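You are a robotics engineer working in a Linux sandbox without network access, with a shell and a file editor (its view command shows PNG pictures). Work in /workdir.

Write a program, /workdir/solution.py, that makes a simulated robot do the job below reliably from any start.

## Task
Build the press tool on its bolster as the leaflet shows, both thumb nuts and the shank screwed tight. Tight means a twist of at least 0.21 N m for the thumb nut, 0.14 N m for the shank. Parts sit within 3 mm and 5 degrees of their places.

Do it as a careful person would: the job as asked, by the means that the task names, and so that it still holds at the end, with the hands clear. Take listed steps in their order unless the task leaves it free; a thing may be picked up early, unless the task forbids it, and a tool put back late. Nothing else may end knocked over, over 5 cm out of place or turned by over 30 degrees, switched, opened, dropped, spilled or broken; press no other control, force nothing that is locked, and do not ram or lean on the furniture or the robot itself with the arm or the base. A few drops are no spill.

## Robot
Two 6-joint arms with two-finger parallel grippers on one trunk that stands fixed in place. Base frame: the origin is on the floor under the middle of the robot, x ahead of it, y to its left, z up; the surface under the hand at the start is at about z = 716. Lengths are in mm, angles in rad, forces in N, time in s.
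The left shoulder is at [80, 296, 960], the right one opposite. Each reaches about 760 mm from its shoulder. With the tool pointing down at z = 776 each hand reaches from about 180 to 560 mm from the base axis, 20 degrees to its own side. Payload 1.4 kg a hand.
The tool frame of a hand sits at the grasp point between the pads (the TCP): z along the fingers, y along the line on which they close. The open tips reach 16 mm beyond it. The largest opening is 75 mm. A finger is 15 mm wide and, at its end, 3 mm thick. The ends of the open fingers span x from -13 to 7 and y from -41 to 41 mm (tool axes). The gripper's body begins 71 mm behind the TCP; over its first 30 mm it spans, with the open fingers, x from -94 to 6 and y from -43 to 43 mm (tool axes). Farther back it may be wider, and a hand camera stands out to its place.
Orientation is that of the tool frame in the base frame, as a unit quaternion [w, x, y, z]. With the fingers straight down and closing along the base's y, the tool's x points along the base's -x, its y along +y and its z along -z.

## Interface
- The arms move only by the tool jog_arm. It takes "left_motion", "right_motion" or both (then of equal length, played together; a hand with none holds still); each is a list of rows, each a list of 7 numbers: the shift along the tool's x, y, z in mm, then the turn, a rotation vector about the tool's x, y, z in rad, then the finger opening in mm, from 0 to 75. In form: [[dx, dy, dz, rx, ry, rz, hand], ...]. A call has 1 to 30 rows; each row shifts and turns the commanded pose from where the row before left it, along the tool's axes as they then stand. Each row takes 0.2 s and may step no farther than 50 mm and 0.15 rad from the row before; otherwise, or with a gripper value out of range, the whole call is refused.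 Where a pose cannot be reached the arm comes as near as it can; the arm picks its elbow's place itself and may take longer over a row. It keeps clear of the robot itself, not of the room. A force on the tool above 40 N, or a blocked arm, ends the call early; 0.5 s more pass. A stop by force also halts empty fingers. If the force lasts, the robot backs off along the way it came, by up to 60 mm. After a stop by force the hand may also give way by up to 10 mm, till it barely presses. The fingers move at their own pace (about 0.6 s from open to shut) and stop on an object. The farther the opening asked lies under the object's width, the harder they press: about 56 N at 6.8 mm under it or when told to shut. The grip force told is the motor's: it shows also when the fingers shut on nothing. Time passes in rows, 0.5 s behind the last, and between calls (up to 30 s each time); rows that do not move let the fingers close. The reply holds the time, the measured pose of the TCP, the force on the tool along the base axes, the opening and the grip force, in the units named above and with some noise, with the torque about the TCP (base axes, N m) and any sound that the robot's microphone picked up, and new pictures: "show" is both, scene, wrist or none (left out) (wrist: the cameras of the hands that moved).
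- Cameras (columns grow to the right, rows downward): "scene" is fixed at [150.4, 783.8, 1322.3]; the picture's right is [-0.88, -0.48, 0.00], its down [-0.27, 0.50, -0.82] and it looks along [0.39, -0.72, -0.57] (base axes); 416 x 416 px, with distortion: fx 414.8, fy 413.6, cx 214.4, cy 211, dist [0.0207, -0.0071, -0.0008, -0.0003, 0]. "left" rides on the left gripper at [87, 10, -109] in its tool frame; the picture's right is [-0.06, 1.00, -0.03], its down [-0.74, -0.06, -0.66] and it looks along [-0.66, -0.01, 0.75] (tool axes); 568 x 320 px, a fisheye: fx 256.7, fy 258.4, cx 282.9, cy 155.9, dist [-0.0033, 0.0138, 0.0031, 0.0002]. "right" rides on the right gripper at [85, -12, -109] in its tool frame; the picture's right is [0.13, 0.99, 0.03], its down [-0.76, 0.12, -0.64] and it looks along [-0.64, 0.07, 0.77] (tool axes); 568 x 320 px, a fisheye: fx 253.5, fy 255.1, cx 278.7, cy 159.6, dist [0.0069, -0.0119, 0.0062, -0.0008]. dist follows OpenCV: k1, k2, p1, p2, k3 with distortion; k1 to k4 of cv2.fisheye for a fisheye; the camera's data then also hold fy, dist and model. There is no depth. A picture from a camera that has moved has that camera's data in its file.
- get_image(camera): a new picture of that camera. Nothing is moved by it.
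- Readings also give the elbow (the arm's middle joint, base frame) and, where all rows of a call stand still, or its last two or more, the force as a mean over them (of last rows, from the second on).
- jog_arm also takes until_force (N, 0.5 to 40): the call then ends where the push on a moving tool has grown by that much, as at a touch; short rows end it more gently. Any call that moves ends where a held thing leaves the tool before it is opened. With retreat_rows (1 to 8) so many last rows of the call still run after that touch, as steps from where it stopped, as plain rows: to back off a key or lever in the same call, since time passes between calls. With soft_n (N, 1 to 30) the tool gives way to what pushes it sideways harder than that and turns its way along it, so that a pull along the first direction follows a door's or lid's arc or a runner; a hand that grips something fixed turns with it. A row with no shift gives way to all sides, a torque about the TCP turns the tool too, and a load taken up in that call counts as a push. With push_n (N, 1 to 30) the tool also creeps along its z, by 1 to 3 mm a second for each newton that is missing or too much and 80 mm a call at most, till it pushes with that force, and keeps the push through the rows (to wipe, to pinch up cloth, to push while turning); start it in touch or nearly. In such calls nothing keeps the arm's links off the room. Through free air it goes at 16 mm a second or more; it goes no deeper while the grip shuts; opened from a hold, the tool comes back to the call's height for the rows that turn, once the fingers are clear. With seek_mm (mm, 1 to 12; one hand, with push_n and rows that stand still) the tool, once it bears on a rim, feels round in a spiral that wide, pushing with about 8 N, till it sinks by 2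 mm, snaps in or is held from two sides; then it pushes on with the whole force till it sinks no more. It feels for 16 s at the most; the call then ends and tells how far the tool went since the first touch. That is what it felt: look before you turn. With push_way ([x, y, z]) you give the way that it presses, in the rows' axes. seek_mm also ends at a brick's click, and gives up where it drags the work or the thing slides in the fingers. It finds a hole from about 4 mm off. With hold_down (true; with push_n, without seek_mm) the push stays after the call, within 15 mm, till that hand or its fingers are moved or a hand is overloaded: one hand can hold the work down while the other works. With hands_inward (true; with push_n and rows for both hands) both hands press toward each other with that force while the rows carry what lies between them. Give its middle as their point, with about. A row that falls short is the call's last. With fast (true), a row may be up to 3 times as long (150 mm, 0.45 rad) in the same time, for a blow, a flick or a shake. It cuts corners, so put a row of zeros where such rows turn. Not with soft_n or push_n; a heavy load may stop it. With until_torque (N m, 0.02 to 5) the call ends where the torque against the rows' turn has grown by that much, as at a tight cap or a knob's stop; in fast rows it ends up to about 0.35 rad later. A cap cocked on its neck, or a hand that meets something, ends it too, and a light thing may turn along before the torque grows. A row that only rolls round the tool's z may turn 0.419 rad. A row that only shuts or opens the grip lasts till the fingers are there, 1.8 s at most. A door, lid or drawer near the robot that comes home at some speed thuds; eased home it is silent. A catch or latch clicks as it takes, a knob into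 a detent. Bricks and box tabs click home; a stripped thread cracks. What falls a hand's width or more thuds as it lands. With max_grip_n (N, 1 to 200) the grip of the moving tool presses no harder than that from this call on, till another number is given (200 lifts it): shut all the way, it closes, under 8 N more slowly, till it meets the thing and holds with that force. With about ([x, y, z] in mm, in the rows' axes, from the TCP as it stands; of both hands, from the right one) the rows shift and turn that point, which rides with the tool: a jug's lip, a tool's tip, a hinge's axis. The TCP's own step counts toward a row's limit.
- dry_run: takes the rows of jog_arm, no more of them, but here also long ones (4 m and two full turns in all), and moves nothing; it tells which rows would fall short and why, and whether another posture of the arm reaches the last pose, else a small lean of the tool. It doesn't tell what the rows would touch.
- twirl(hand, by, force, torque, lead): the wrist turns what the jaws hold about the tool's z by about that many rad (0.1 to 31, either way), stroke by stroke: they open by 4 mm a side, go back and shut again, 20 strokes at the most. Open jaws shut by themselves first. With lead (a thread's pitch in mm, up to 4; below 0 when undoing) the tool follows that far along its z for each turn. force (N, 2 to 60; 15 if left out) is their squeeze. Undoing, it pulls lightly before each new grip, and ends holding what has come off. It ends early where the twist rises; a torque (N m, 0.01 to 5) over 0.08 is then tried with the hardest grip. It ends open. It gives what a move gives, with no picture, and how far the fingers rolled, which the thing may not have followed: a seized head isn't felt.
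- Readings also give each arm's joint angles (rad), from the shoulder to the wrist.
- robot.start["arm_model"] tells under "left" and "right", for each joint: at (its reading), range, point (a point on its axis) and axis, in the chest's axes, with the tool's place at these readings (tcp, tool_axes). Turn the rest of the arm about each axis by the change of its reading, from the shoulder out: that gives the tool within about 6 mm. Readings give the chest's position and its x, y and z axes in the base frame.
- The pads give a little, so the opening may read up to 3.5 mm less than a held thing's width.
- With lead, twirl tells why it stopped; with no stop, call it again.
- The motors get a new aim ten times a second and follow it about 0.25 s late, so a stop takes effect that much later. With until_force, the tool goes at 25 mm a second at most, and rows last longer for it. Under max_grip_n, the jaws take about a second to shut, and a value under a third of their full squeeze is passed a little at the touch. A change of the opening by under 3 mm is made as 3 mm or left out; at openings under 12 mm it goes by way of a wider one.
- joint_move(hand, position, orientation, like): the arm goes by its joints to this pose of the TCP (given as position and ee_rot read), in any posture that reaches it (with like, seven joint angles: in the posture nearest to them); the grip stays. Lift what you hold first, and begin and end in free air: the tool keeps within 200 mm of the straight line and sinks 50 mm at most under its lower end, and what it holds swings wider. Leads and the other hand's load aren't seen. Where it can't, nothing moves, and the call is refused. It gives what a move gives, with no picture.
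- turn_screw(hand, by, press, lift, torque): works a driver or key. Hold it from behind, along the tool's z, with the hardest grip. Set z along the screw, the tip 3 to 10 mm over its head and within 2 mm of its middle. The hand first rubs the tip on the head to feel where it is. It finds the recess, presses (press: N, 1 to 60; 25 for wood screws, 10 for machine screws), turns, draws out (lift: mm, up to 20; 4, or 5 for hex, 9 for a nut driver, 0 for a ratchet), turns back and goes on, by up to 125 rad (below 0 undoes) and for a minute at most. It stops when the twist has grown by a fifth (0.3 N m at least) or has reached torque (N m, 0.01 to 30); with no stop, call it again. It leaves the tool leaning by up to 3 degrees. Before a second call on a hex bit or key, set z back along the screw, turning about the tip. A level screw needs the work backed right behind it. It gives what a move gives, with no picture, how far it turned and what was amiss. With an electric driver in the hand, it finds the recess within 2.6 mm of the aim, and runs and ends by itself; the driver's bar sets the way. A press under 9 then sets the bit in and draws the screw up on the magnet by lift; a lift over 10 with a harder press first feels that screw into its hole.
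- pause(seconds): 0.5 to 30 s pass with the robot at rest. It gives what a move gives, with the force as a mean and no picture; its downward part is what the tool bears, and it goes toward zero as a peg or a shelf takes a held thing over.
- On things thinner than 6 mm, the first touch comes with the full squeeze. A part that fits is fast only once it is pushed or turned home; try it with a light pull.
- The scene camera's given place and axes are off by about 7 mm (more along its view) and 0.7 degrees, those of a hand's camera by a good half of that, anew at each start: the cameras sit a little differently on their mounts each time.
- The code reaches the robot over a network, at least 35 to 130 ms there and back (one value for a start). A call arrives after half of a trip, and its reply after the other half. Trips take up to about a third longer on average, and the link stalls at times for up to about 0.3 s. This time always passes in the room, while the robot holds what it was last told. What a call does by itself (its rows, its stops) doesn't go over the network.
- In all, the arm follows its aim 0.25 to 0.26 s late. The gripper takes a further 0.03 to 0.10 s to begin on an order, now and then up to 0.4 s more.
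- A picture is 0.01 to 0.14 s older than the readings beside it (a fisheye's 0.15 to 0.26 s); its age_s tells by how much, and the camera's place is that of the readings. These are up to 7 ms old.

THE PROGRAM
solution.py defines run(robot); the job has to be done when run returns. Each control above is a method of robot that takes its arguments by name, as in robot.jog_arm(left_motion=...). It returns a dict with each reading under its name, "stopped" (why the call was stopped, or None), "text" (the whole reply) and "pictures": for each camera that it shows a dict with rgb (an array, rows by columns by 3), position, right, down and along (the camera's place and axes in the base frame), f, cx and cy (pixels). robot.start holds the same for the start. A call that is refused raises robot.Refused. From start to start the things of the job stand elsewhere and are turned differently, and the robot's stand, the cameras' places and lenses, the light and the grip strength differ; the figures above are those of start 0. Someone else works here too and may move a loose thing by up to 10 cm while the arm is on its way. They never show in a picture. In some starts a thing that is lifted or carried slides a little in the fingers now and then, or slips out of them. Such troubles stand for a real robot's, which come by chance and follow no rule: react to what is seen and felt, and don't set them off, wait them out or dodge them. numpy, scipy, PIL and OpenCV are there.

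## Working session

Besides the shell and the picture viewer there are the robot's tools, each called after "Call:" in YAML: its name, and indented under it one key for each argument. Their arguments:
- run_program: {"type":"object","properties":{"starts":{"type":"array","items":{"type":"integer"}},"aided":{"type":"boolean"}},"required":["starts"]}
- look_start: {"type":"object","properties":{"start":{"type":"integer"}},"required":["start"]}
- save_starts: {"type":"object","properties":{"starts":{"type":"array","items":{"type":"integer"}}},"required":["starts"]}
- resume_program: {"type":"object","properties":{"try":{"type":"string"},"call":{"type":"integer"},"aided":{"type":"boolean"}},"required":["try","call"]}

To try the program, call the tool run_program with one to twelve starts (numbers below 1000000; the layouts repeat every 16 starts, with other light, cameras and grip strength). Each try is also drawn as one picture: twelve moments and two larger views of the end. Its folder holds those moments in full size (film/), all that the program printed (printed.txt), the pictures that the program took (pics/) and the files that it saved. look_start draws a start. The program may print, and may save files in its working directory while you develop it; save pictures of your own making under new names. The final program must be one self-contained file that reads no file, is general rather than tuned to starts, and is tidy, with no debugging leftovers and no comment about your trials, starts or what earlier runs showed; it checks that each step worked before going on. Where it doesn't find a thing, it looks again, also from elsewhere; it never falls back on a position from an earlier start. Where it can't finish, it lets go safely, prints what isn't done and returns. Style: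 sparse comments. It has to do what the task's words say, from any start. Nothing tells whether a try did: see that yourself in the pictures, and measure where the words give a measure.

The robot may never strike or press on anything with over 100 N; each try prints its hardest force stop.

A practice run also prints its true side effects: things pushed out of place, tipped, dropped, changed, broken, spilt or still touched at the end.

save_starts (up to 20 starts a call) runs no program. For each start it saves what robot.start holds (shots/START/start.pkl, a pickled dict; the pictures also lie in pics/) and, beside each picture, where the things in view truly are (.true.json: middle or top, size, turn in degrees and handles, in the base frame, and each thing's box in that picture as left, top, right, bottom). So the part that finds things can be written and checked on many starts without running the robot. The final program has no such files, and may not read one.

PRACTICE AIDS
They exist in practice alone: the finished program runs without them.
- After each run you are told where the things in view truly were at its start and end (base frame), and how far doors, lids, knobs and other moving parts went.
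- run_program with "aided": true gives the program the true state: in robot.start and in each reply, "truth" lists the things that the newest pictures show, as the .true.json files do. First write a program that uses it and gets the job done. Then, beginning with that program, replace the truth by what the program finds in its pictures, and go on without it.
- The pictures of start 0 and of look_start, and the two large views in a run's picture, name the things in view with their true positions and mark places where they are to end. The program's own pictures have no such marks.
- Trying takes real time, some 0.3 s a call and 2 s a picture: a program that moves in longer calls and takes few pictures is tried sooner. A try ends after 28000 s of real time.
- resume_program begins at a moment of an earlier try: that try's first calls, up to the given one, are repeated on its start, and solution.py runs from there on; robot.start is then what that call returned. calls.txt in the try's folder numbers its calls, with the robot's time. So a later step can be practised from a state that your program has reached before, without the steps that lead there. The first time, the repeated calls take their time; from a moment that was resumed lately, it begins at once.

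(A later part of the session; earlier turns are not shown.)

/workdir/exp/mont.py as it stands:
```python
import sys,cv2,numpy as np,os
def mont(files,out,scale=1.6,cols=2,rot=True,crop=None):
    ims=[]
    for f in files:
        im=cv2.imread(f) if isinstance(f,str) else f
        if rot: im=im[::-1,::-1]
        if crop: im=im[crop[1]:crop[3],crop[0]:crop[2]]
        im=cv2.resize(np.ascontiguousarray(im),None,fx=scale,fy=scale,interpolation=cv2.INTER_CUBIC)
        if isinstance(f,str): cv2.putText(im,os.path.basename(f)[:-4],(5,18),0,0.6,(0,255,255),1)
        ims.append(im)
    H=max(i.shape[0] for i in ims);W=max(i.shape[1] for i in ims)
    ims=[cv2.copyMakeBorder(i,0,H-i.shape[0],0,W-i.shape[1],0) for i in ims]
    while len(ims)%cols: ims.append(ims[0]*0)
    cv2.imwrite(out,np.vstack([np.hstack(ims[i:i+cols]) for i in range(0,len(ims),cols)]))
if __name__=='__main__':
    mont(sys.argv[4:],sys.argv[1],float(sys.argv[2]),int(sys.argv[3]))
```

```bash
cd /workdir && cat src/d_calib.py src/e_parts.py
```

```text
# ---------------------------------------------------------------- calibration on the bench's knots

PLAN_CORNER, PLAN_SHAPE = np.array([60, -700]), (840, 1440)
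WOBBLE = np.array([0.6, 0.6, 0.5, 0.002, 0.002, 0.002])  # what the arm's model leaves unexplained


def find_knots(view):
    """Pixels of small dark spots with plain wood all round."""
    rgb, valid = view.plan(PLAN_CORNER, PLAN_SHAPE)
    log = np.log(rgb + 6)
    light = log[..., :2].mean(-1)
    smooth, warmth = blur(light, 1.8), blur(log[..., 0] - log[..., 2], 2)
    spot = blur(light, 4.5) - smooth
    valid = cv2.erode(valid.astype(np.uint8), np.ones((23, 23)), borderValue=0) > 0
    rows, cols = np.nonzero((spot == cv2.dilate(spot, np.ones((9, 9)))) & (spot > 0.014) & (spot < 0.25) & valid)
    ring = (9 * spokes(24)).round().astype(int)
    found = []
    for i, j in zip(rows, cols):
        around = i + ring[:, 0], j + ring[:, 1]
        ray = np.array([*(PLAN_CORNER + [i, j]), 0]) - view.eye
        if (np.ptp(smooth[around]) > min(0.3, 7 * spot[i, j]) or smooth[around].min() < smooth[i, j] + 0.015
                or warmth[around].min() < 0.12 or np.ptp(warmth[around]) > 0.2
                or norm(ray) > 560 or -ray[2] < 0.4 * norm(ray)):
            continue
        s = spot[i - 1:i + 2, j - 1:j + 2]
        twist = (s[0, 2] + s[2, 0] - s[0, 0] - s[2, 2]) / 4
        bend = np.array([[2 * s[1, 1] - s[0, 1] - s[2, 1], twist], [twist, 2 * s[1, 1] - s[1, 0] - s[1, 2]]])
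        weak, strong = np.linalg.eigvalsh(bend)
        if weak > strong / 4.5:
            shift = np.linalg.solve(bend, [s[2, 1] - s[0, 1], s[1, 2] - s[1, 0]]) / 2
            found.append([*(PLAN_CORNER + [i, j] + shift), 0])
    return view.pixels(np.array(found).reshape(-1, 3))


def match_spots(a, b):
    """Index pairs of the spots that two roughly aligned plans have in common."""
    i, j = np.nonzero(norm(a[:, None] - b) < 55)
    if len(i) < 8:
        return []
    best = []
    for angle, scale in itertools.product(np.linspace(-0.13, 0.13, 11), np.linspace(0.91, 1.09, 7)):
        shifts = b[j] - scale * (a[i] - a[i].mean(0)) @ rot(angle * Z)[:2, :2]
        agree = max(cKDTree(shifts).query_ball_point(shifts, 3.5), key=len)
        best = max(best, agree, key=len)
    i, j = i[best], j[best]
    for tolerance in (4, 3, 2, 1.5):
        H = cv2.findHomography(a[i], b[j], cv2.RANSAC, tolerance)[0] if len(i) >= 7 else None
        if H is None:
            return []
        miss, nearest = cKDTree(b).query(cv2.perspectiveTransform(a[None], H)[0])
        i = np.flatnonzero(miss < tolerance)
        j = nearest[i]
    return list(zip(i, j)) if len(i) >= 10 else []


class Shot(View):
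    """A hand camera's picture with the arm's state when it was taken."""

    def __init__(self, picture, arm, q, lead, gap):
        super().__init__(picture, None, white=arm.white)
        self.arm, self.q, self.lead, self.gap = arm, q, lead, gap
        self.wobble = np.zeros(6)
        self.settle()
        self.knots = find_knots(self)

    def settle(self):
        T, self.slopes = self.arm.true_pose(self.q, self.lead, slopes=True)
        self.tool = nudged(T, self.wobble[:3], self.wobble[3:])
        self.T = self.tool @ self.arm.mount
        self.blockers = [solid.at(self.tool) for solid in self.arm.hand(self.gap)]

    def sightings(self, which, marks, width):
        """Weighted pixel misses of knots, and their slopes by the tool's pose and by the marks."""
        marks = np.column_stack([marks, np.zeros(len(marks))])
        pixels = self.pixels(marks)
        miss = self.knots[which] - pixels
        weight = (3 / (1 + (norm(miss) / width) ** 2))[:, None]
        by_mark = np.stack([(self.pixels(marks + 0.01 * e) - pixels) * 100 * weight for e in np.eye(3)], -1)
        by_pose = np.concatenate([-by_mark, cross(by_mark, (marks - self.tool[:3, 3])[:, None])], -1)
        return (miss * weight).ravel(), by_pose.reshape(-1, 6), by_mark[..., :2]


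def adjust(shots, links, rounds, width):
    """Bundle adjustment of the arms' errors and the linked knots; returns the knots' places."""
    arms = list(dict.fromkeys(shot.arm for shot in shots))
    places = np.vstack([shot.on_level(shot.knots)[:, :2] for shot in shots])
    graph = sparse.coo_matrix((np.ones(len(links)), np.array(links).T), (len(places),) * 2)
    label = connected_components(graph, directed=False)[1]
    kept = np.flatnonzero(np.bincount(label) >= 2)
    marks = np.array([np.median(places[label == k], 0) for k in kept])
    labels = np.split(label, np.cumsum([len(shot.knots) for shot in shots])[:-1])
    n = ERROR_MEAN.size
    spread = np.concatenate([ERROR_SPREAD.ravel()] * len(arms) + [WOBBLE] * len(shots) + [np.full(marks.size, 50)])
    first_shot, first_mark = n * len(arms), len(spread) - marks.size
    for narrow in np.geomspace(width, 0.6, rounds):
        state = np.concatenate([(arm.error - ERROR_MEAN).ravel() for arm in arms]
                               + [shot.wobble for shot in shots] + [np.zeros(marks.size)])
        H, g = np.diag(spread ** -2), -state / spread ** 2
        for k, (shot, seen) in enumerate(zip(shots, labels)):
            which = np.flatnonzero(np.isin(seen, kept))
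            index = np.searchsorted(kept, seen[which])
            miss, by_pose, by_mark = shot.sightings(which, marks[index], narrow)
            J = np.zeros((len(miss), len(spread)))
            J[:, n * arms.index(shot.arm):][:, :n] = by_pose @ shot.slopes
            J[:, first_shot + 6 * k:][:, :6] = by_pose
            for row, m in enumerate(index):
                J[2 * row:2 * row + 2, first_mark + 2 * m:][:, :2] = by_mark[row]
            H, g = H + J.T @ J, g + J.T @ miss
        step = np.linalg.solve(H, g)
        marks += step[first_mark:].reshape(-1, 2)
        for k, arm in enumerate(arms):
            arm.error += step[n * k:][:n].reshape(-1, 6)
        for k, shot in enumerate(shots):
            shot.wobble += step[first_shot + 6 * k:][:6]
            shot.settle()
    covariance = np.linalg.inv(H[:first_mark, :first_mark])
    for k, arm in enumerate(arms):
        arm.error_cov = covariance[n * k:, n * k:][:n, :n]
    return marks


def calibrate(shots):
    """Calibrates the arms on their pictures; returns the map of knots."""
    first = np.cumsum([0] + [len(shot.knots) for shot in shots])
    places = [shot.on_level(shot.knots)[:, :2].copy() for shot in shots]
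    links = [(first[a] + i, first[b] + j) for a in range(len(shots)) for b in range(a)
             for i, j in match_spots(places[a], places[b])]
    if len(links) < 30:
        raise Trouble("the bench shows too few marks to calibrate on")
    adjust(shots, links, 12, 25)
    places = [shot.on_level(shot.knots)[:, :2].copy() for shot in shots]
    links += [(first[a] + i, first[b] + j) for a in range(len(shots)) for b in range(a)
              if shots[a].arm is not shots[b].arm for i, j in match_spots(places[a], places[b])]
    marks = adjust(shots, links, 8, 25)
    for radius in (3, 2, 1.5):
        tree = cKDTree(np.vstack([shot.on_level(shot.knots) for shot in shots]))
        marks = adjust(shots, sorted(tree.query_pairs(radius)), 4, radius)
    return marks


def locate(shot, marks, slack=1.0):
    """Refines a shot's pose on the map of knots; unless slack is raised, its arm's model learns from it."""
    arm = shot.arm
    own = np.diag((WOBBLE * slack) ** 2)
    prior = np.linalg.inv(shot.slopes @ arm.error_cov @ shot.slopes.T + own)
    tree, which = cKDTree(marks), []
    for radius in (7, 5, 3, 2, 1.5, 1.5):
        gap, nearest = tree.query(shot.on_level(shot.knots)[:, :2])
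        which = np.flatnonzero(gap < radius)
        miss, J, _ = shot.sightings(which, marks[nearest[which]], 0.4 * radius)
        shot.wobble += np.linalg.solve(J.T @ J + prior, J.T @ miss - prior @ shot.wobble)
        shot.settle()
    if slack == 1 and len(which) >= 6:
        gain = arm.error_cov @ shot.slopes.T @ prior
        learnt = gain @ shot.wobble
        arm.error += learnt.reshape(-1, 6)
        arm.error_cov = arm.error_cov - gain @ (np.linalg.inv(prior) - np.linalg.inv(J.T @ J + prior)) @ gain.T
        shot.wobble -= shot.slopes @ learnt
    arm.bias = shot.wobble.copy()
    return len(which)


# ---------------------------------------------------------------- the parts

def row(*items):
    """(x, diameter, bottom, top) items, mirrored along a plate's middle line."""
    return [(side * x, 0, *rest) for x, *rest in items for side in ((1, -1) if x else (1,))]


# Sizes hold for a set of size 1. The first block or round is the piece that has the colour.
Kind = namedtuple("Kind", "count colour blocks rounds bores")
DOWEL_X, PILLAR_X, PUNCH_X = 36.8, 65.8, 18.4
RACK_SLOTS = [("dowel", -75.9), ("dowel", -25.3), ("pillar", 25.3), ("pillar", 75.9)]
RACK_ROW, RACK_FLOOR = 27.0, 3.6
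KINDS = {
    "bolster": Kind(1, "grey", [(178.3, 87.4, 0, 21.1)], [], row((PILLAR_X, 15.1, 3, 21.1), (DOWEL_X, 9.2, 3, 21.1))),
    "punch plate": Kind(1, "blue", [(170.3, 46.5, 0, 13.6)], row((DOWEL_X, 7.2, 13.6, 45.8)),
                        row((PILLAR_X, 22.2, 0, 13.6), (PUNCH_X, 7, 0, 13.6), (0, 11, 0, 13.6))),
    "die plate": Kind(1, "grey", [(100.7, 46.6, 0, 13.7)], [],
                      row((DOWEL_X, 9.2, 0, 13.7), (PUNCH_X, 7, 0, 13.7), (0, 11, 0, 13.7))),
    "stripper plate": Kind(1, "red", [(100.5, 46.4, 0, 9.4)], [],
                           row((DOWEL_X, 9.3, 0, 9.4), (PUNCH_X, 8.1, 0, 9.4), (0, 12, 0, 9.4))),
    "head plate": Kind(1, "black", [(96.6, 46.4, 0, 11.5)], [], row((DOWEL_X, 7.7, 0, 11.5), (0, 8.9, 0, 11.5))),
    "spring": Kind(2, "green", [], row((0, 25.6, 0, 42)), row((0, 17.4, 0, 42))),
    "bush": Kind(2, "gold", [], row((0, 22, 4, 23.2), (0, 28.6, 0, 4)), row((0, 15.4, 0, 23.2))),
    "spacer": Kind(2, "gold", [], row((0, 20.6, 0, 9.2)), row((0, 9.9, 0, 9.2))),
    "thumb nut": Kind(2, "grey", [], row((0, 26.2, 0, 14.8)), row((0, 7.8, 0, 14.8))),
    "thin punch": Kind(2, "black", [], row((0, 13.1, 37, 46.2), (0, 7, 0, 37)), []),
    "thick punch": Kind(1, "black", [], row((0, 16.9, 37, 46.2), (0, 11, 0, 37)), []),
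    "shank": Kind(1, "grey", [], row((0, 23.4, 9, 52), (0, 8.4, 0, 9)), []),
    "dowel": Kind(2, "grey", [], row((0, 9.2, 0, 56)), []),
    "pillar": Kind(2, "grey", [], row((0, 15.1, 0, 96.4)), []),
    "rack": Kind(1, "wood", [(198, 97.2, 0, 23)], [],
                 [(x, side * RACK_ROW, bore, RACK_FLOOR, 23)
                  for side, bores in ((1, (10.6, 8.6, 12.8, 8.6)), (-1, (10.8, 10.8, 16.8, 16.8)))
                  for (_, x), bore in zip(RACK_SLOTS, bores)]),
}


class Shape:
    """A part's form, standing on z = 0, made of blocks (length, width, bottom, top) and
    of rounds and bores (x, y, diameter, bottom, top)."""

    def __init__(self, kind, size):
        self.blocks = np.reshape(kind.blocks, (-1, 4)) * size
        self.rounds = np.reshape(kind.rounds, (-1, 5)) * size
        self.bores = np.reshape(kind.bores, (-1, 5)) * size
        self.solids, lines, skin = [], [], []
        for length, width, *levels in self.blocks:
            ends = corners((-length / 2, length / 2), (-width / 2, width / 2), levels)
            self.solids.append(Solid(ends))
            lines += [segment(a, b, 4) for a, b in itertools.combinations(ends, 2) if (a != b).sum() == 1]
            skin.append(corners(*(np.linspace(-a / 2, a / 2, int(a / 5)) for a in (length, width)), levels[1:]))
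        for x, y, diameter, *levels in self.rounds:
            rim = spokes(16) * diameter / 2 + [x, y, 0]
            self.solids.append(Solid(np.vstack([rim + z * Z for z in levels])))
            skin += [rim + z * Z for z in np.linspace(*levels, int(np.ptp(levels) / 7 + 2))]
        for x, y, diameter, *levels in [*self.rounds, *self.bores]:
            out = spokes(int(8 + diameter))
            lines += [(out * diameter / 2 + [x, y, z], cross(Z, out)) for z in levels]
        self.points, self.tangents = (np.vstack(column) for column in zip(*lines))
        self.skin = np.vstack(skin + [self.points] * len(self.blocks))
        self.height = self.points[:, 2].max()
        self.round = not len(self.blocks)
        self.width = self.rounds[0, 2] if self.round else self.blocks[0, 1]

    def outline(self, eye):
        """Points on the edges that show from eye, and their directions."""
        lines = [(self.points, self.tangents)]
        for x, y, diameter, bottom, top in self.rounds:
            to_eye = eye[:2] - [x, y]
            for sign in (1, -1):
                side = spokes(1, heading(to_eye) + sign * np.arccos(min(1, diameter / 2 / norm(to_eye))))[0]
                lines.append(segment(*(side * diameter / 2 + [x, y, z] for z in (bottom, top)), 3.5))
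        points, tangents = (np.vstack(column) for column in zip(*lines))
        shown = ~np.any([solid.hides(eye, points + 0.8 * unit(eye - points), -0.05) for solid in self.solids], 0)
        return points[shown], tangents[shown]

    @cached_property
    def rests(self):
        """The poses in which it can lie on the bench: upright, on its side and upside down."""
        hull = Solid(np.vstack([solid.points for solid in self.solids]))
        sides = hull.planes[abs(hull.planes[:, 2]) < 0.5]
        side = sides[np.argmax(sides[:, :3] @ hull.centre + sides[:, 3]), :3]
        down = np.array([norm(side[:2]), 0, side[2]]) if self.round else side
        turns = np.eye(3), rot(unit(cross(down, -Z)) * np.arccos(-down[2])), rot(np.pi * X)
        return [frame([*-(R @ hull.centre)[:2], -(hull.points @ R[2]).min()], R) for R in turns]


class Part:
    def __init__(self, name, shape, T):
        self.name, self.shape, self.colour = name, shape, KINDS[name].colour
        self.put(T)

    def put(self, T):
        self.T = T
        self.solids = [solid.at(T) for solid in self.shape.solids]
        self.skin = carry(T, self.shape.skin)
        self.centre = carry(T, self.shape.height / 2 * Z)

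    def at(self, T):
        return Part(self.name, self.shape, T)

    def distance(self, points):
        return np.min([solid.distance(points) for solid in self.solids], 0)

    def outline(self, view, others):
        points, tangents = self.shape.outline(carry(inv(self.T), view.eye))
        points, tangents = carry(self.T, points), tangents @ self.T[:3, :3].T
        seen = view.sees(points + 0.8 * unit(view.eye - points), [s for p in others if p is not self for s in p.solids])
        return points[seen], tangents[seen]

    def coloured(self, points):
        """Which of the points, seen from above, are on its coloured top; and that top's height."""
        level = self.solids[0].points[:, 2].max() - 1.5
        local = carry(inv(self.T), points * [1, 1, 0] + level * Z)
        on_top = self.shape.solids[0].distance(local) < 0
        for x, y, diameter, *_ in self.shape.bores:
            on_top &= norm(local[..., :2] - [x, y]) > diameter / 2
        return on_top, level


def move_all(parts, motion):
    for part in parts:
        part.put(motion @ part.T)


def joint_outline(parts, view, others):
    return [np.vstack(column) for column in zip(*(part.outline(view, {*parts, *others}) for part in parts))]


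def best_shift(parts, views, others, radius, step=2.0):
    """The level shift within radius at which parts agree best with the pictures, and how well."""
    steps = np.arange(-int(radius / step), int(radius / step) + 1) * step
    shifts, total, count = corners(steps, steps, [0]), np.zeros(len(steps) ** 2), 10
    for view in views:
        points, tangents = joint_outline(parts, view, others)
        if len(points):
            total, count = total + view.agreement(points, tangents, shifts), count + len(points)
    return total.max() / count, shifts[total.argmax()]


def fit_pose(parts, views, others, spread, axes=None, reaches=(3, 2, 1.5, 1.5)):
    """Moves parts as one onto the pictures' edges; spread is for shifts, turns (along axes) and size.

    Returns the correction, its covariance and the share of the outline that fits.
    """
    axes = frame(parts[0].T[:3, 3]) if axes is None else axes
    poses = [part.T for part in parts]

    def motion(x):
        return axes @ frame(x[:3], rot(x[3:6])) @ inv(axes)

    def outlines(x):
        for part, T in zip(parts, poses):
            part.put(motion(x) @ T)
        for view in views:
            points, tangents = joint_outline(parts, view, others)
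            local = carry(inv(motion(x) @ axes), points)
            model = partial(lambda local, y: carry(motion(y) @ axes, local * (1 + y[6])), local)
            yield view, model(x), tangents, model

    x, covariance, share = fit_outlines(outlines, np.maximum(np.append(spread, 0)[:7], 1e-5), reaches)
    for part, T in zip(parts, poses):
        part.put(motion(x) @ T)
    return x, covariance, share
```

```bash
cd /workdir && cat src/f_bench.py src/g_arm.py src/h_plan.py
```

```text
# ---------------------------------------------------------------- what is on the bench

CELL = 3.0
CELLS = np.dstack(np.meshgrid(np.arange(90, 870, CELL), np.arange(-690, 690, CELL), [0], indexing="ij"))
ON_BENCH = [2, 2, 0, 0, 0, 0.06]
LEAFLET_LEAN = 0.44


def poll(shots, colour, points):
    """The share of the pictures that show a colour at each point."""
    votes, voices = 0.0, 0.03
    for shot in shots:
        pixels, rays = shot.pixels(points), shot.eye - points
        weight = shot.sample(pixels, shot.open_pixels) * (norm(rays) < 620) * abs(rays[..., 2]) * 250 ** 2 / norm(rays) ** 3
        votes, voices = votes + weight * shot.shows(colour, pixels), voices + weight
    return (votes / voices).astype(np.float32)


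def likeness(part, shots, yaws):
    """For each yaw and cell, how far the colours suggest that the part lies there."""
    steps = np.arange(-int(norm(part.skin[:, :2]).max() / CELL) - 5, 0) * CELL
    steps = np.concatenate([steps, [0], -steps[::-1]])
    around = corners(steps, steps, [0]).reshape(len(steps), -1, 3)
    votes = poll(shots, part.colour, CELLS + part.coloured(around)[1] * Z)
    shadow = Solid(np.vstack([part.solids[0].points * [1, 1, 0] + z * Z for z in (-1, 1)]))
    maps = []
    for yaw in yaws:
        inner, outer = part.coloured(around @ rot(yaw * Z))[0], abs(shadow.distance(around @ rot(yaw * Z)) - 11) < 4
        maps.append(cv2.filter2D(votes, -1, inner / max(inner.sum(), 1) - outer / outer.sum()))
    return np.array(maps)


def peaks(heights, count, least):
    rows, cols = np.nonzero((heights == cv2.dilate(heights, np.ones((9, 9)))) & (heights > least))
    return sorted(zip(rows, cols), key=lambda cell: -heights[cell])[:count]


def nearest_views(shots, point, count=6):
    framing = [shot for shot in shots if shot.sees(point + 15 * spokes(4)).any() and norm(shot.eye - point) < 620]
    return sorted(framing, key=lambda shot: norm(shot.eye - point))[:count]


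class Bench:
    """The knots, the leaflet and the parts, as far as they are known."""

    def __init__(self, shots):
        self.marks = calibrate(shots)
        self.parts, self.built = [], []
        self.resize(1.0)
        self.leaflet = self.find_leaflet(shots)
        top = ndimage.binary_fill_holes(ndimage.binary_closing(poll(shots, "wood", CELLS) > 0.5, np.ones((35, 35))))
        self.margin = ndimage.distance_transform_edt(top) * CELL
        plates = [part for name in list(KINDS)[:5] for _, part in self.candidates(name, shots, [0])[:1]]
        fits = [fit_pose([part], nearest_views(shots, part.centre, 8), [], ON_BENCH + [0.04], reaches=(4, 3, 2, 1.5, 1.5))
                for part in plates]
        self.resize(1 + np.median([x[6] for x, _, share in fits if share > 0.7] or [0]))

    def resize(self, size):
        self.size = size
        self.shapes = {name: Shape(kind, size) for name, kind in KINDS.items()}

    def new(self, name, T):
        return Part(name, self.shapes[name], T)

    def named(self, name):
        return [part for part in self.parts if part.name == name]

    def missing(self):
        return [name for name, kind in KINDS.items() if len(self.named(name)) < kind.count]

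    def find_leaflet(self, shots):
        """A wedge behind the straight edge where bench wood meets leaning paper."""
        paper, wood = poll(shots, "grey", CELLS), poll(shots, "wood", CELLS)
        shape = Shape(Kind(1, "grey", [(40, 330, 0, 2)], [], []), 1.0).solids[0]
        steps = np.arange(-60, 61) * CELL
        around = corners(steps, steps, [1]).reshape(len(steps), -1, 3)
        best = -1.0, None
        for yaw in np.arange(-0.6, 0.6, 0.025):
            behind, before = (shape.distance(around @ rot(yaw * Z) + d * X) < 0 for d in (-20, 20))
            merit = (cv2.filter2D(paper - wood, -1, behind / behind.sum(), borderType=cv2.BORDER_CONSTANT)
                     + cv2.filter2D(wood, -1, before / before.sum(), borderType=cv2.BORDER_CONSTANT)) - CELLS[..., 0] / 2000
            if merit.max() > best[0]:
                best = merit.max(), frame(CELLS.reshape(-1, 3)[merit.argmax()], rot(yaw * Z))
        face = best[1] @ frame(R=rot(LEAFLET_LEAN * Y))
        across = np.arange(-360, 361, CELL)
        strip = carry(face, corners([0], across, range(6, 40, 3))).reshape(len(across), -1, 3)
        gain = np.cumsum((poll(shots, "grey", strip) - poll(shots, "wood", strip) * 0.7 - 0.1).mean(1))
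        ends = across[gain[across < -165].argmin()] - 8, across[across > 165][gain[across > 165].argmax()] + 8
        return Solid(np.vstack([carry(face, corners([-3], ends, (0, 340))), carry(best[1], corners([190], ends, [0]))]))

    def evidence(self, part, views):
        """How surely pictures show the part where it is thought to be; None if it is out of sight."""
        others = [p for p in self.parts if p is not part]
        grid = corners(*(np.linspace(a.min(), a.max(), 12)[1:-1] for a in part.solids[0].points.T[:2]), [0])
        on_top, level = part.coloured(grid)
        spots, votes = grid[on_top] + level * Z, []
        for view in views:
            seen = view.sees(spots, [solid for p in others for solid in p.solids])
            if seen.sum() > 0.4 * len(seen):
                votes.append(view.shows(part.colour, view.pixels(spots[seen])[None]).mean())
        return best_shift([part], views, others, 0)[0] * min(1.0, 0.3 + np.mean(votes)) if votes else None

    def settle(self, parts, views, radius, turns=(0,)):
        """Moves parts as one to where they show best, within radius and by one of the turns."""
        others = [p for p in self.parts if p not in parts]
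        motions = [nudged(np.eye(4), turn=turn * Z, about=parts[0].centre) for turn in turns]
        tried = [best_shift([p.at(motion @ p.T) for p in parts], views, others, radius) for motion in motions]
        k = np.argmax([merit for merit, _ in tried])
        move_all(parts, frame(tried[k][1]) @ motions[k])
        return fit_pose(parts, views, others, ON_BENCH)[2]

    def candidates(self, name, shots, rests):
        """(evidence, part) for the places where such a part may lie, the likeliest first."""
        shape, found = self.shapes[name], []
        for rest in (shape.rests[k] for k in rests):
            on_end = abs(rest[2, 2]) > 0.9
            yaws = [0.0] if shape.round and on_end else np.arange(0, np.pi * (2 - on_end), 0.2 if shape.round else 0.06)
            turns = [0] if len(yaws) == 1 else [-0.03, 0, 0.03] if on_end else np.add.outer([0, np.pi], [-0.1, 0, 0.1]).ravel()
            maps = likeness(self.new(name, rest), shots, yaws)
            for cell in peaks(maps.max(0) * (self.margin > 0), 2 * KINDS[name].count + 3, 0.25):
                part = self.new(name, frame(CELLS[cell], rot(yaws[maps[:, cell[0], cell[1]].argmax()] * Z)) @ rest)
                views = nearest_views(shots, part.centre)
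                if views and self.vacant(part):
                    self.settle([part], views, 6, turns)
                    found.append((self.evidence(part, views) or 0.0, part))
        return sorted(found, key=lambda entry: -entry[0])

    def vacant(self, part):
        return self.leaflet.distance(part.centre) > 0 and all(
            other.distance(part.skin).min() > -2 and part.distance(other.skin).min() > -2
            for other in self.parts if norm(other.centre - part.centre) < 220)

    def find_rack(self, shots):
        """The rack shows by the bright tops of the pins that stand in it."""
        slots = [(name, np.array([x, -RACK_ROW, RACK_FLOOR]) * self.size) for name, x in RACK_SLOTS]
        tops = {name: cv2.dilate(likeness(self.new(name, frame(p * Z)), shots, [0.0])[0], np.ones((3, 3)))
                for name, p in slots[1:3]}
        yaws = np.arange(0, 2 * np.pi, 0.04)
        maps = np.array([sum(np.roll(tops[name].clip(0, 0.6), -(rot(yaw * Z) @ p / CELL).round().astype(int)[:2], (0, 1))
                             for name, p in slots) for yaw in yaws])
        for cell in peaks(maps.max(0) * (self.margin > 20), 4, 0.5):
            T = frame(CELLS[cell], rot(yaws[maps[:, cell[0], cell[1]].argmax()] * Z))
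            parts = [self.new("rack", T)] + [self.new(name, T @ frame(p)) for name, p in slots]
            if self.settle(parts, nearest_views(shots, T[:3, 3] + 40 * Z, 8), 6, (-0.04, 0, 0.04)) > 0.55:
                self.parts += parts
                return

    def find(self, shots, any_face=False):
        """Adds the missing parts that the shots show."""
        if "rack" in self.missing():
            self.find_rack(shots)
        for large in (True, False):
            found = [entry for name in self.missing() if name != "rack" and self.shapes[name].round != large
                     for entry in self.candidates(name, shots, range(3) if any_face else [int(name == "shank")])]
            for evidence, part in sorted(found, key=lambda entry: -entry[0]):
                ok = evidence > 0.15 and part.name in self.missing() and self.vacant(part)
                note("cand", part.name, round(evidence, 2), part.centre.round(), ok, self.vacant(part))
                if ok:
                    self.parts.append(part)


# ---------------------------------------------------------------- moving an arm

STIFFNESS = np.array([80, 80, 80, 10, 10, 10]) * 1e3  # N mm / rad
ROW_SHIFT, ROW_TURN = 40.0, 0.13


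def tool_axes(yaw, tilt=0.0, side=0.0):
    """Fingers down with the camera opposite yaw; tilt leans the fingertips toward yaw."""
    return rot(yaw * Z) @ rot(-tilt * Y) @ rot(side * X) @ np.diag([-1.0, 1, -1])


class Arm(ArmModel):
    """Drives an arm by its joints, commanding each ahead of its goal by its friction and load."""

    def __init__(self, robot, side):
        super().__init__(side, robot.start)
        self.robot, self.sign = robot, 1 if side == "left" else -1
        self.command = self.zero.copy()
        self.trail = np.zeros((2, 6))
        self.load = 0.0
        self.read(robot.start)
        self.opening = min(self.gap, 75)

    def read(self, reply):
        q = np.array(reply[self.side + "_joint angles"])[JOINTS]
        told = frame(reply[self.side + "_position"] - BENCH_HEIGHT * Z, quat_matrix(reply[self.side + "_ee_rot"]))
        T, J, _ = self.chain(q)
        scale = np.array([10, 10, 10, 1e3, 1e3, 1e3])
        J = J * scale[:, None]
        self.q = q + np.linalg.solve(J.T @ J + 1e6 * np.eye(6), J.T @ (offset(T, told) * scale))
        self.gap = reply[self.side + "_finger_gap"]

    @property
    def pose(self):
        return self.true_pose(self.q, self.command - self.q)

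    def send(self, commands, rest=0, **options):
        rows, before = [], self.chain(self.command)[0]
        for command in commands:
            command = command.clip(self.limits[0] + 0.01, self.limits[1] - 0.01)
            command[2] = max(command[2], 0.36)
            step = offset(before, self.chain(command)[0])
            count = int(max(norm(step[:3]) / ROW_SHIFT, norm(step[3:]) / ROW_TURN))
            while True:
                count += 1
                poses = [self.chain(q)[0] for q in np.linspace(self.command, command, count + 1)]
                steps = np.array([[*D[:3, 3], *rotvec(D)] for D in (inv(a) @ b for a, b in zip(poses, poses[1:]))])
                if norm(steps[:, :3]).max() < 49 and norm(steps[:, 3:]).max() < 0.148:
                    break
            rows, before, self.command = rows + steps.tolist(), poses[-1], command
        rows = [step + [float(self.opening)] for step in rows + [[0.0] * 6] * rest]
        for k in range(0, len(rows), 30):
            reply = self.robot.jog_arm(**{self.side + "_motion": rows[k:k + 30]}, **options)
            self.read(reply)
            if reply["stopped"]:
                self.resync()
                raise Trouble(f"the {self.side} arm was stopped: {reply['stopped']}")

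    def resync(self):
        self.command = self.q.copy()

    def lead(self, q, way, force=(0, 0, 0), torque=(0, 0, 0)):
        """How far ahead to command joints that go this way (-1 to 1) while the tool exerts force and torque."""
        weight = abs(self.error_terms(q, 0 * q)[1])
        friction = np.array([5, 8.5, 7.5, 13, 12.5, 13]) * 1e-3 + 1.7e-3 * weight
        friction = friction + np.where(way > 0, self.trail[0], self.trail[1])
        return friction * way + self.chain(q)[1].T @ np.append(force + self.load * Z, torque) / STIFFNESS

    def commands(self, path, start=None):
        path = [self.q if start is None else start, *path]
        return [b + self.lead(b, np.tanh((b - a) / 0.003)) for a, b in zip(path, path[1:])]

    def follow(self, path, rest=0):
        self.send(self.commands(path), rest)

    def line(self, A, B, step):
        """Joint angles along the straight way from pose A to pose B."""
        move, path = offset(A, B), [self.q]
        for t in np.linspace(0, 1, int(max(norm(move[:3]), 150 * norm(move[3:])) / step) + 2)[1:]:
            q = self.solve(nudged(A, t * move[:3], t * move[3:]), path[-1])
            path += [] if q is None else [q]
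        return path[1:]

    def reach(self, T, within=(1, 1, 1), point=(0, 0, 0), tries=6):
        """Brings the tool to T, judged at a point in it. Stuck joints take a run-up."""
        for attempt in range(tries + 1):
            miss = carry(T, point) - carry(self.pose, point)
            note("reach", attempt, miss, offset(self.pose, T)[3:] * 1e3)
            if attempt == tries or (norm(miss / within) < 1 and norm(offset(self.pose, T)[3:]) < 0.012 * max(within)):
                return norm(miss)
            goal = self.solve(T, self.q, self.lead(self.q, np.zeros(6)))
            if goal is None:
                raise Trouble(f"the {self.side} arm cannot reach")
            need = goal - self.q
            way = np.sign(need) * (abs(need) * [450, 500, 450, 240, 200, 100] > 0.45 * min(within))
            short = abs(way) * (abs(need) < 0.012)
            run_up = self.q - short * way * (0.014 - abs(need))
            end = np.where(way, goal, self.q)
            commands = [run_up + self.lead(run_up, -way * short)] * 2 * int(short.any())
            self.send(commands + [end + self.lead(end, way)] * 3 + [end + self.lead(end, 0 * way)])
            self.trail += np.array([way > 0, way < 0]) * (0.6 * way * (end - self.q)).clip(-0.006, 0.006)
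            note("  need", need * 1e3, "left", (end - self.q) * 1e3, way.astype(int))

    def grip(self, opening, force=200):
        self.opening = min(opening, 75)
        self.send([], 1 if force == 200 else 4, max_grip_n=force)

    def picture(self):
        return self.robot.get_image(camera=self.side)["pictures"][self.side]

    def shoot(self, picture=None):
        return Shot(picture or self.picture(), self, self.q, self.command - self.q, self.gap)


# ---------------------------------------------------------------- planning

PAD = np.array([-1.5, 0, TIP - 7])
TRUNK = Solid(corners((-200, 125), (-380, 380), (-100, 400)))
TILTS = np.radians([0, 10, -10, 20, -20, 28, -30, 35, -38, 41, 46, 51])


def clearance(bench, arm, T, gap, skip=(), held=None):
    """How far the hand at T, and a part held in it, stay from the parts on the bench, the leaflet and the trunk.

    The fingers may go down to the bench; the rest of the hand counts as wider than it is.
    """
    near = [p for p in bench.parts if p not in skip and norm(p.centre - T[:3, 3]) < 330]
    points = carry(inv(T), np.vstack([p.skin for p in near] + [-1e3 * Z]))
    room = np.inf
    for k, solid in enumerate(arm.hand(gap) + arm.camera):
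        spare = 0 if k in (0, 3) else 4
        close = points[norm(points - solid.centre) < solid.radius + 30]
        outer = carry(T, solid.points)
        room = min(room, solid.distance(close).min(initial=30) - spare, outer[:, 2].min() - spare if spare else 30,
                   bench.leaflet.distance(outer).min() - 3, TRUNK.distance(outer).min())
    if held is not None:
        room = min(room, bench.leaflet.distance(held.skin).min(),
                   *(min(held.distance(p.skin).min(), p.distance(held.skin).min())
                     for p in near if norm(p.centre - held.centre) < 230))
    return room


def grasps(part):
    """(tool pose, tilt from upright) for the ways to take a part as it lies."""
    shape, T = part.shape, part.T
    bottom, top = (shape.rounds[0, 3:] if shape.round else shape.blocks[0, 2:])
    depth = min(0.42 * (top - bottom), 12)
    spot = carry(T, (top - depth if T[2, 2] > -0.8 else bottom + depth) * Z)
    if shape.round and abs(T[2, 2]) > 0.8:
        yaws = np.arange(24) * np.pi / 12
    else:
        yaws = heading(T[:3, 2 if shape.round else 0]) + np.array([0, np.pi])
    floor = part.solids[0].points[:, 2].min() + 1.3
    for tilt, yaw in itertools.product(TILTS, yaws):
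        R = tool_axes(yaw, tilt)
        pose = frame(spot - R @ PAD, R)
        yield nudged(pose, max(0, floor - carry(pose, FINGER[0])[:, 2].min()) * Z), tilt


def posture(arm, T, rise):
    """Joint angles for T and how awkward they are, if the tool can also rise from there; else None."""
    wrist = carry(T, [-44, 0, -235]) - arm.base - arm.pivots[1, 2] * Z
    if norm(wrist) > 555 or abs(wrap(heading(-T[:3, 0]) - heading(wrist))) > 2.5:
        return None
    q = arm.solve(T)
    leeway = arm.leeway(q)
    leeway = leeway > 0.06 and min(leeway, arm.leeway(arm.solve(nudged(T, rise * Z), q)))
    return (q, 3 * max(0, 0.3 - leeway) + 0.05 * abs(q[5])) if leeway > 0.06 else None


def raised(arm, q, height):
    T = arm.true_pose(q)
    inward = unit((arm.base - T[:3, 3]) * [1, 1, 0])
    for back in (0, 10, 25, 45, 70, 100):
        up = arm.solve(nudged(T, max(0, height - T[2, 3]) * Z + back * inward), q)
        if up is not None and up[2] > 0.45:
            return up.clip(arm.limits[0] + 0.04, arm.limits[1] - 0.04)
    return q


def route(bench, arm, goal, part=None, grip=None):
    """The lowest free way to the goal's joint angles: up, across and down."""
    level = max(arm.pose[2, 3], arm.true_pose(goal)[2, 3])
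    best = -np.inf, None
    for rise in (0, 25, 50, 80, 110, 150, 190):
        ends = raised(arm, arm.q, level + rise), raised(arm, goal, level + rise)
        room = np.inf
        for q in np.linspace(*ends, int(abs((ends[1] - ends[0]) * [25, 15, 15, 10, 10, 7]).max()) + 2):
            T = arm.true_pose(q)
            held = part and part.at(T @ grip)
            lowest = min(carry(T, TIP * Z)[2], held.skin[:, 2].min() if held else np.inf)
            room = min(room, lowest, clearance(bench, arm, T, arm.gap, [part], held))
            if room < best[0]:
                break
        else:
            best = room, ends
        if room > 18:
            break
    note("route", rise, best[0])
    if best[0] < 4:
        raise Trouble("there is no free way")
    return [best[1][0], best[1][0], best[1][1], best[1][1], goal] if rise or abs(arm.pose[2, 3] - arm.true_pose(goal)[2, 3]) > 20 else [goal]
```

```bash
cd /workdir && cat src/z_dev.py build.py exp/e1.py exp/off.py
```

```text
# ---------------------------------------------------------------- development only
import pickle, sys, types, io, base64, zlib, time, traceback
np.set_printoptions(precision=1, suppress=True, linewidth=200)
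DEV = types.SimpleNamespace(calls=0, time=0.0, log=None, replies=[], pics=0)


def note(*a):
    if DEV.log is None:
        DEV.log = open('log.txt', 'w')
    print(f'[{DEV.calls} {DEV.time:.0f}]', *(f'{x:.2f}' if isinstance(x, (float, np.floating)) else x for x in a), file=DEV.log, flush=True)


class Spy:
    def __init__(self, robot):
        self._r, self.start, self.Refused = robot, robot.start, robot.Refused

    def __getattr__(self, name):
        def call(**k):
            DEV.calls += 1
            o = getattr(self._r, name)(**k)
            DEV.time = o.get('time', DEV.time)
            DEV.last = o if 'left_position' in o else DEV.last
            DEV.replies.append((DEV.calls, name, k, {a: b for a, b in o.items() if a != 'pictures'}))
            odd = [l for l in o['text'].splitlines() if not l.startswith(('time:', 'left_', 'right_', 'chest', 'left joints allow', 'right joints allow'))]
            if name != 'get_image' and (odd or o.get('stopped')):
                note('!!', name, o.get('stopped'), odd)
            return o
        return call


class Dumper(pickle.Pickler):
    def persistent_id(self, obj):
        if isinstance(obj, Spy):
            return 'robot'
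        if isinstance(obj, type) and globals().get(obj.__name__) is obj and obj.__module__ == Solid.__module__:
            return obj.__name__

    def reducer_override(self, obj):
        if isinstance(obj, View):
            d = {k: v for k, v in obj.__dict__.items() if k not in ('open_pixels', 'colours', 'grain', 'rgb')}
            white = obj.arm.white if hasattr(obj, 'arm') else 1
            d['_png'] = cv2.imencode('.png', (obj.rgb * white).round().clip(0, 255).astype(np.uint8))[1].tobytes(), white
            return object.__new__, (type(obj),), d
        return NotImplemented


def _view_state(self, d):
    png, white = d.pop('_png', (None, None))
    self.__dict__.update(d)
    if png is not None:
        self.rgb = (cv2.imdecode(np.frombuffer(png, np.uint8), 1) / white).astype(np.float32)


View.__setstate__ = _view_state


def dump(name, obj):
    with open(f'{DEV.calls:04d}_{name.replace(" ", "_")}.pkl', 'wb') as f:
        Dumper(f, 4).dump(obj)


def undump(data, robot=None):
    u = pickle.Unpickler(io.BytesIO(data))
    u.persistent_load = lambda k: robot if k == 'robot' else globals()[k]
    return u.load()


def felt(arm):
    return np.array(DEV.last[arm.side + '_ft_force']), np.array(DEV.last[arm.side + '_torque']) * 1e3


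final_run = globals().get('run')


def run(robot):
    robot, t = Spy(robot), time.time()
    DEV.last = robot.start
    try:
        (globals().get('experiment') or final_run)(robot)
    except Exception:
        note(traceback.format_exc())
        raise
    finally:
        note('END wall', time.time() - t)
        pickle.dump(DEV.replies, open('replies.pkl', 'wb'))
"""build.py [final | experiment.py [state.pkl]]"""
import sys, glob, re, base64, zlib
text = ''.join(open(f).read() for f in sorted(glob.glob('/workdir/src/[a-y]_*.py')))
if sys.argv[1:] == ['final']:
    text = re.sub(r'(?m)^ *(note|dump)\(.*\n', '', text).rstrip() + '\n'
else:
    text += '\n\n' + open('/workdir/src/z_dev.py').read()
    if len(sys.argv) > 2:
        text += f"\nSTATE = zlib.decompress(base64.b64decode({base64.b64encode(zlib.compress(open(sys.argv[2], 'rb').read()))!r}))\n"
    if len(sys.argv) > 1:
        text += '\n' + open(sys.argv[1]).read()
compile(text, 'solution.py', 'exec')
open('/workdir/solution.py', 'w').write(text)
print(len(text.splitlines()), 'lines', len(text), 'bytes')
SURVEY=[(250,420,165,.3,-.5,0),(260,230,165,-.2,-.5,.15),(270,40,155,-.1,-.45,-.1),(390,0,155,-1.4,-.05,.1),(470,70,155,.4,0,-.1),(400,170,180,-.4,-.2,0),(390,330,155,.9,-.2,.2),(270,560,160,1.0,-.3,0),(380,480,165,0,-.2,-.1),(480,540,165,.7,.1,0),(510,400,155,-.7,-.05,0),(520,220,155,.1,.1,.1),(470,50,160,-.5,.15,0),(380,120,160,.8,0,0)]
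def park(arm): arm.follow([arm.solve(frame([200,arm.sign*500,230],tool_axes(arm.sign*.9)))])
def survey(robot):
    arms=[Arm(robot,s) for s in('left','right')];shots=[]
    park(arms[1])
    for arm in arms:
        sg=arm.sign;raw=[];fing=[]
        for n,(x,y,z,a,t,s) in enumerate(SURVEY):
            arm.opening=0
            q=arm.solve(frame([x,sg*y,z],tool_axes(sg*a,t,sg*s)))
            if arm.leeway(q)<.03: note('bad',n,q);continue
            arm.follow([q],2);p=arm.picture();raw.append((p,arm,arm.q,arm.command-arm.q,0))
            if n in(1,5):
                fing.append((p,0))
                for gap in(75,35): arm.grip(gap);fing.append((arm.picture(),arm.gap))
        note('mount',arm.fit_mount(fing));shots+=[Shot(*r) for r in raw]
        park(arm)
    bench=Bench(shots);bench.find(shots);note(bench.size,bench.missing())
    dump('survey',(arms,bench,shots))
    return arms,bench
def look(bench,arm,tag):
    shot=arm.shoot();n=locate(shot,bench.marks);note('look',tag,n,shot.wobble*[1,1,1,1e3,1e3,1e3]);return shot
def experiment(robot):
    arms,bench=survey(robot);s=bench.size
    dump('state',(arms,bench))
    B=bench.named('bolster')[0]
    for name,x in(('dowel',DOWEL_X),('dowel',-DOWEL_X),('pillar',PILLAR_X)):
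        part=[p for p in bench.named(name) if p not in bench.built][0];goal=B.T@frame([x*s,0,3*s]);opts=[]
        for arm in arms:
            for tilt0 in TILTS:
                A=[];C=[]
                for P,L,rise in((part,A,30),(part.at(goal),C,30)):
                    for T,tilt in grasps(P):
                        if tilt==tilt0 and (po:=posture(arm,T,rise)):
                            c=clearance(bench,arm,T,part.shape.width+16,[part])
                            if c>3: L.append((po[1]+max(0,12-c)/10,T))
                if A and C:
                    a,c=min(A,key=lambda e:e[0]),min(C,key=lambda e:e[0]);opts.append((a[0]+c[0]+abs(tilt0),arm,a[1],c[1],tilt0))
        cost,arm,Ta,Tc,tilt=min(opts,key=lambda e:e[0]);note('PLAN',name,arm.side,cost,tilt)
        arm.opening=part.shape.width+18
        arm.follow(route(bench,arm,arm.solve(nudged(Ta,28*Z))),1)
        shot=look(bench,arm,'hover');T0=part.T
        x_,_,share=fit_pose([part],[shot],bench.parts,[1,1,0,0,0,0]);note('fit',x_,share);Ta=part.T@inv(T0)@Ta
        dump('hover',(shot,bench.parts,part))
        arm.reach(nudged(Ta,24*Z),(2.5,2.5,4));arm.follow(arm.line(nudged(Ta,24*Z),Ta,7));arm.reach(Ta,(1,1,1.5))
        arm.grip(0);note('gap',arm.gap,DEV.last[arm.side+'_finger_force'],offset(Ta,arm.pose))
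        shot=look(bench,arm,'grip');x_,_,share=fit_pose([part],[shot],bench.parts,[1,1,0,.01,.01,0],frame(carry(shot.tool,PAD)));note('fit',x_*[1,1,1,1e3,1e3,1e3,1],share)
        dump('grip',(shot,bench.parts,part))
        grip=inv(shot.tool)@part.T;note('grip y',carry(grip,[[0,0,0],[0,0,part.shape.height]])[:,1])
        arm.load=1.3 if name=='pillar' else .3
        arm.follow(arm.line(arm.pose,nudged(arm.pose,35*Z),6))
        spin=heading(Tc[:3,1])-heading((goal@inv(grip))[:3,1]);goal=nudged(goal,turn=spin*Z)
        mouth=nudged(goal,18.1*s*Z)
        arm.follow(route(bench,arm,arm.solve(nudged(mouth,14*Z)@inv(grip)),part,grip))
        arm.reach(nudged(mouth,6*Z)@inv(grip),(1.5,1.5,2),grip[:3,3])
        shot=look(bench,arm,'over');part.put(shot.tool@grip)
        x_,_,share=fit_pose([part],[shot],bench.parts,[.4,.4,.4,.015,.01,0],shot.tool@frame(PAD));note('inhand',x_*[1,1,1,1e3,1e3,1e3,1],share)
        grip=inv(shot.tool)@part.T;note('grip y',carry(grip,[[0,0,0],[0,0,part.shape.height]])[:,1])
        T0=B.T;x_,_,share=fit_pose([B],[shot],bench.parts,[1,1,0,0,0,.005]);note('bolster',x_*[1,1,1,1e3,1e3,1e3,1],share);mouth=B.T@inv(T0)@mouth
        dump('over',(shot,bench.parts,part));dump('state',(arms,bench,arm,part,grip,mouth))
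        aim=np.zeros(3);at=lambda z:nudged(mouth,aim+z*Z)@inv(grip);rel=lambda:offset(mouth,arm.pose@grip)*[1,1,1,1e3,1e3,1e3]
        for k in range(12):
            arm.reach(at(4),(.8,.8,1.5),grip[:3,3],3)
            arm.follow(arm.line(at(4),at(-5),2.5),1);r=rel();note('PECK',k,aim,r,felt(arm)[0])
            if r[2]<-2.2: break
            aim=(aim-.7*r[:3]+np.random.randn(3)*.3)*[1,1,0]
        aim=r[:3]*[1,1,0]
        arm.follow(arm.line(at(r[2]),at(-18),2.5),1);note('DOWN',rel(),felt(arm)[0])
        for F in(3,6,10,15,20):
            q=arm.q;arm.send([q+arm.lead(q,0*q,-F*Z)],2);note('PUSH',F,rel(),felt(arm)[0],(arm.command-arm.q)*1e3)
        arm.load=0;arm.send([arm.q]);arm.grip(part.shape.width+10);note('open',rel())
        part.put(nudged(mouth,rel()[2]*Z));bench.built.append(part)
        arm.follow(arm.line(arm.pose,nudged(arm.pose,35*Z),8),1)
        shot=look(bench,arm,'after');dump('after',(shot,bench.parts,part))
    note('JM',(arm.command-arm.q)*1e3)
    o=robot.dry_run(**{arm.side+'_motion':[[0,0,-900,0,0,0,30]]})
    for k in range(4):
        T=arm.chain(arm.q)[0];p=T[:3,3]+[(-1)**k*10,0,720+10];note('goal',p)
        o=robot.joint_move(hand=arm.side,position=p.tolist(),orientation=DEV.last[arm.side+'_ee_rot']);arm.read(o);note(o[arm.side+'_position'],felt(arm))
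# offline helpers: load sources, build calibrated surveys
import pickle,glob,sys,time,json,os
sys.path.insert(0,'/workdir/exp')
from mont import mont
for f in sorted(glob.glob('/workdir/src/[a-z]_*.py')): exec(compile(open(f).read(),f,'exec'))
np.set_printoptions(precision=2,suppress=True,linewidth=200)
def readq(arm,o):
    q=np.array(o[arm.side+'_joint angles'])[JOINTS];T,J,_=arm.chain(q)
    w=np.array([10,10,10,1e3,1e3,1e3]);m=offset(T,frame(o[arm.side+'_position']-BENCH_HEIGHT*Z,quat_matrix(o[arm.side+'_ee_rot'])))*w;J=J*w[:,None]
    return q+np.linalg.solve(J.T@J+1e6*np.eye(6),J.T@m)
def load_survey(s,fresh=False):
    fn=f'/workdir/exp/cache/s{s}.pkl'
    if os.path.exists(fn) and not fresh: return pickle.load(open(fn,'rb'))
    log=pickle.load(open(f'/workdir/runs/006_start{s}/log.pkl','rb'));st=log[0][2];shots=[];arms=[]
    for h in('left','right'):
        arm=ArmModel(h,st);V=[];arms.append(arm)
        for n,k,o in log:
            if 'left_position' in o: last=o
            if n=='get_image' and k['camera']==h: V.append((o['pictures'][h],last))
        assert arm.fit_mount([(V[i][0],V[i][1][h+'_finger_gap']) for i in(2,3,7,8,9)])
        for p,o in V:
            if o[h+'_finger_gap']<5:
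                q=readq(arm,o);shots.append(Shot(p,arm,q,o['qc'][h]-q,0))
    marks=calibrate(shots)
    os.makedirs('/workdir/exp/cache',exist_ok=True)
    r=(arms,shots,marks,st['truth']);pickle.dump(r,open(fn,'wb'));return r
def u8(a,g=1.): return (255*(np.clip(a,0,255)/255)**g).astype(np.uint8)[...,::-1].copy()
def note(*a): pass
def mosaic(shots,b,step=1.6,z=8):
    xs=np.arange(110,860,step);ys=np.arange(-680,680,step);g=corners(xs,ys,[z]).reshape(len(xs),len(ys),3);t=0;n=1e-9
    for v in shots:
        px=v.pixels(g);r=v.eye-g;w=v.sample(px,v.open_pixels).clip(0,1).round()*(r[...,2]/norm(r))**8*(200/norm(r))**2
        t=t+w[...,None]*v.sample(px);n=n+w[...,None]
    im=u8(t/n,0.8)
    P=lambda p:((p[:,[1,0]]-[ys[0],xs[0]])/step).round().astype(np.int32)
    for p in b.parts:
        cv2.polylines(im,[cv2.convexHull(P(p.skin+4*unit(p.skin-p.centre)))],True,(255,0,255),1)
    cv2.polylines(im,[cv2.convexHull(P(b.leaflet.points))],True,(0,255,255),1)
    for c in cv2.findContours((b.margin>0).astype(np.uint8),cv2.RETR_LIST,cv2.CHAIN_APPROX_NONE)[0]:
        cv2.polylines(im,[P(CELLS[c[:,0,1],c[:,0,0]])],True,(255,255,0),1)
    return im
def overlay(v,parts,k=3,centre=None,r=60,cols=None,size=None):
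    im=cv2.resize(u8(v.rgb,0.8),None,fx=k,fy=k,interpolation=cv2.INTER_CUBIC)
    for i,p in enumerate(parts):
        for u in (v.pixels(p.outline(v,parts)[0])+.5)*k-.5:
            if np.isfinite(u).all(): cv2.circle(im,(int(round(u[0])),int(round(u[1]))),0 if k<4 else 1,(0,255,255) if cols is None else cols[i],-1)
    if centre is not None:
        c=(v.pixels(centre)+.5)*k;im=cv2.getRectSubPix(im,(int(2*r*k),int(2*r*k)),(round(c[0])+.5,round(c[1])+.5))
    return im
def crops(shots,p,n=4,mm=45,size=260,parts=()):
    p=np.array(p,float);out=[]
    for v in nearest_views(shots,p,n):
        r=mm*256/norm(v.eye-p);out.append(cv2.resize(overlay(v,list(parts),size/2/r,p,r),(size,size)))
    return out
```

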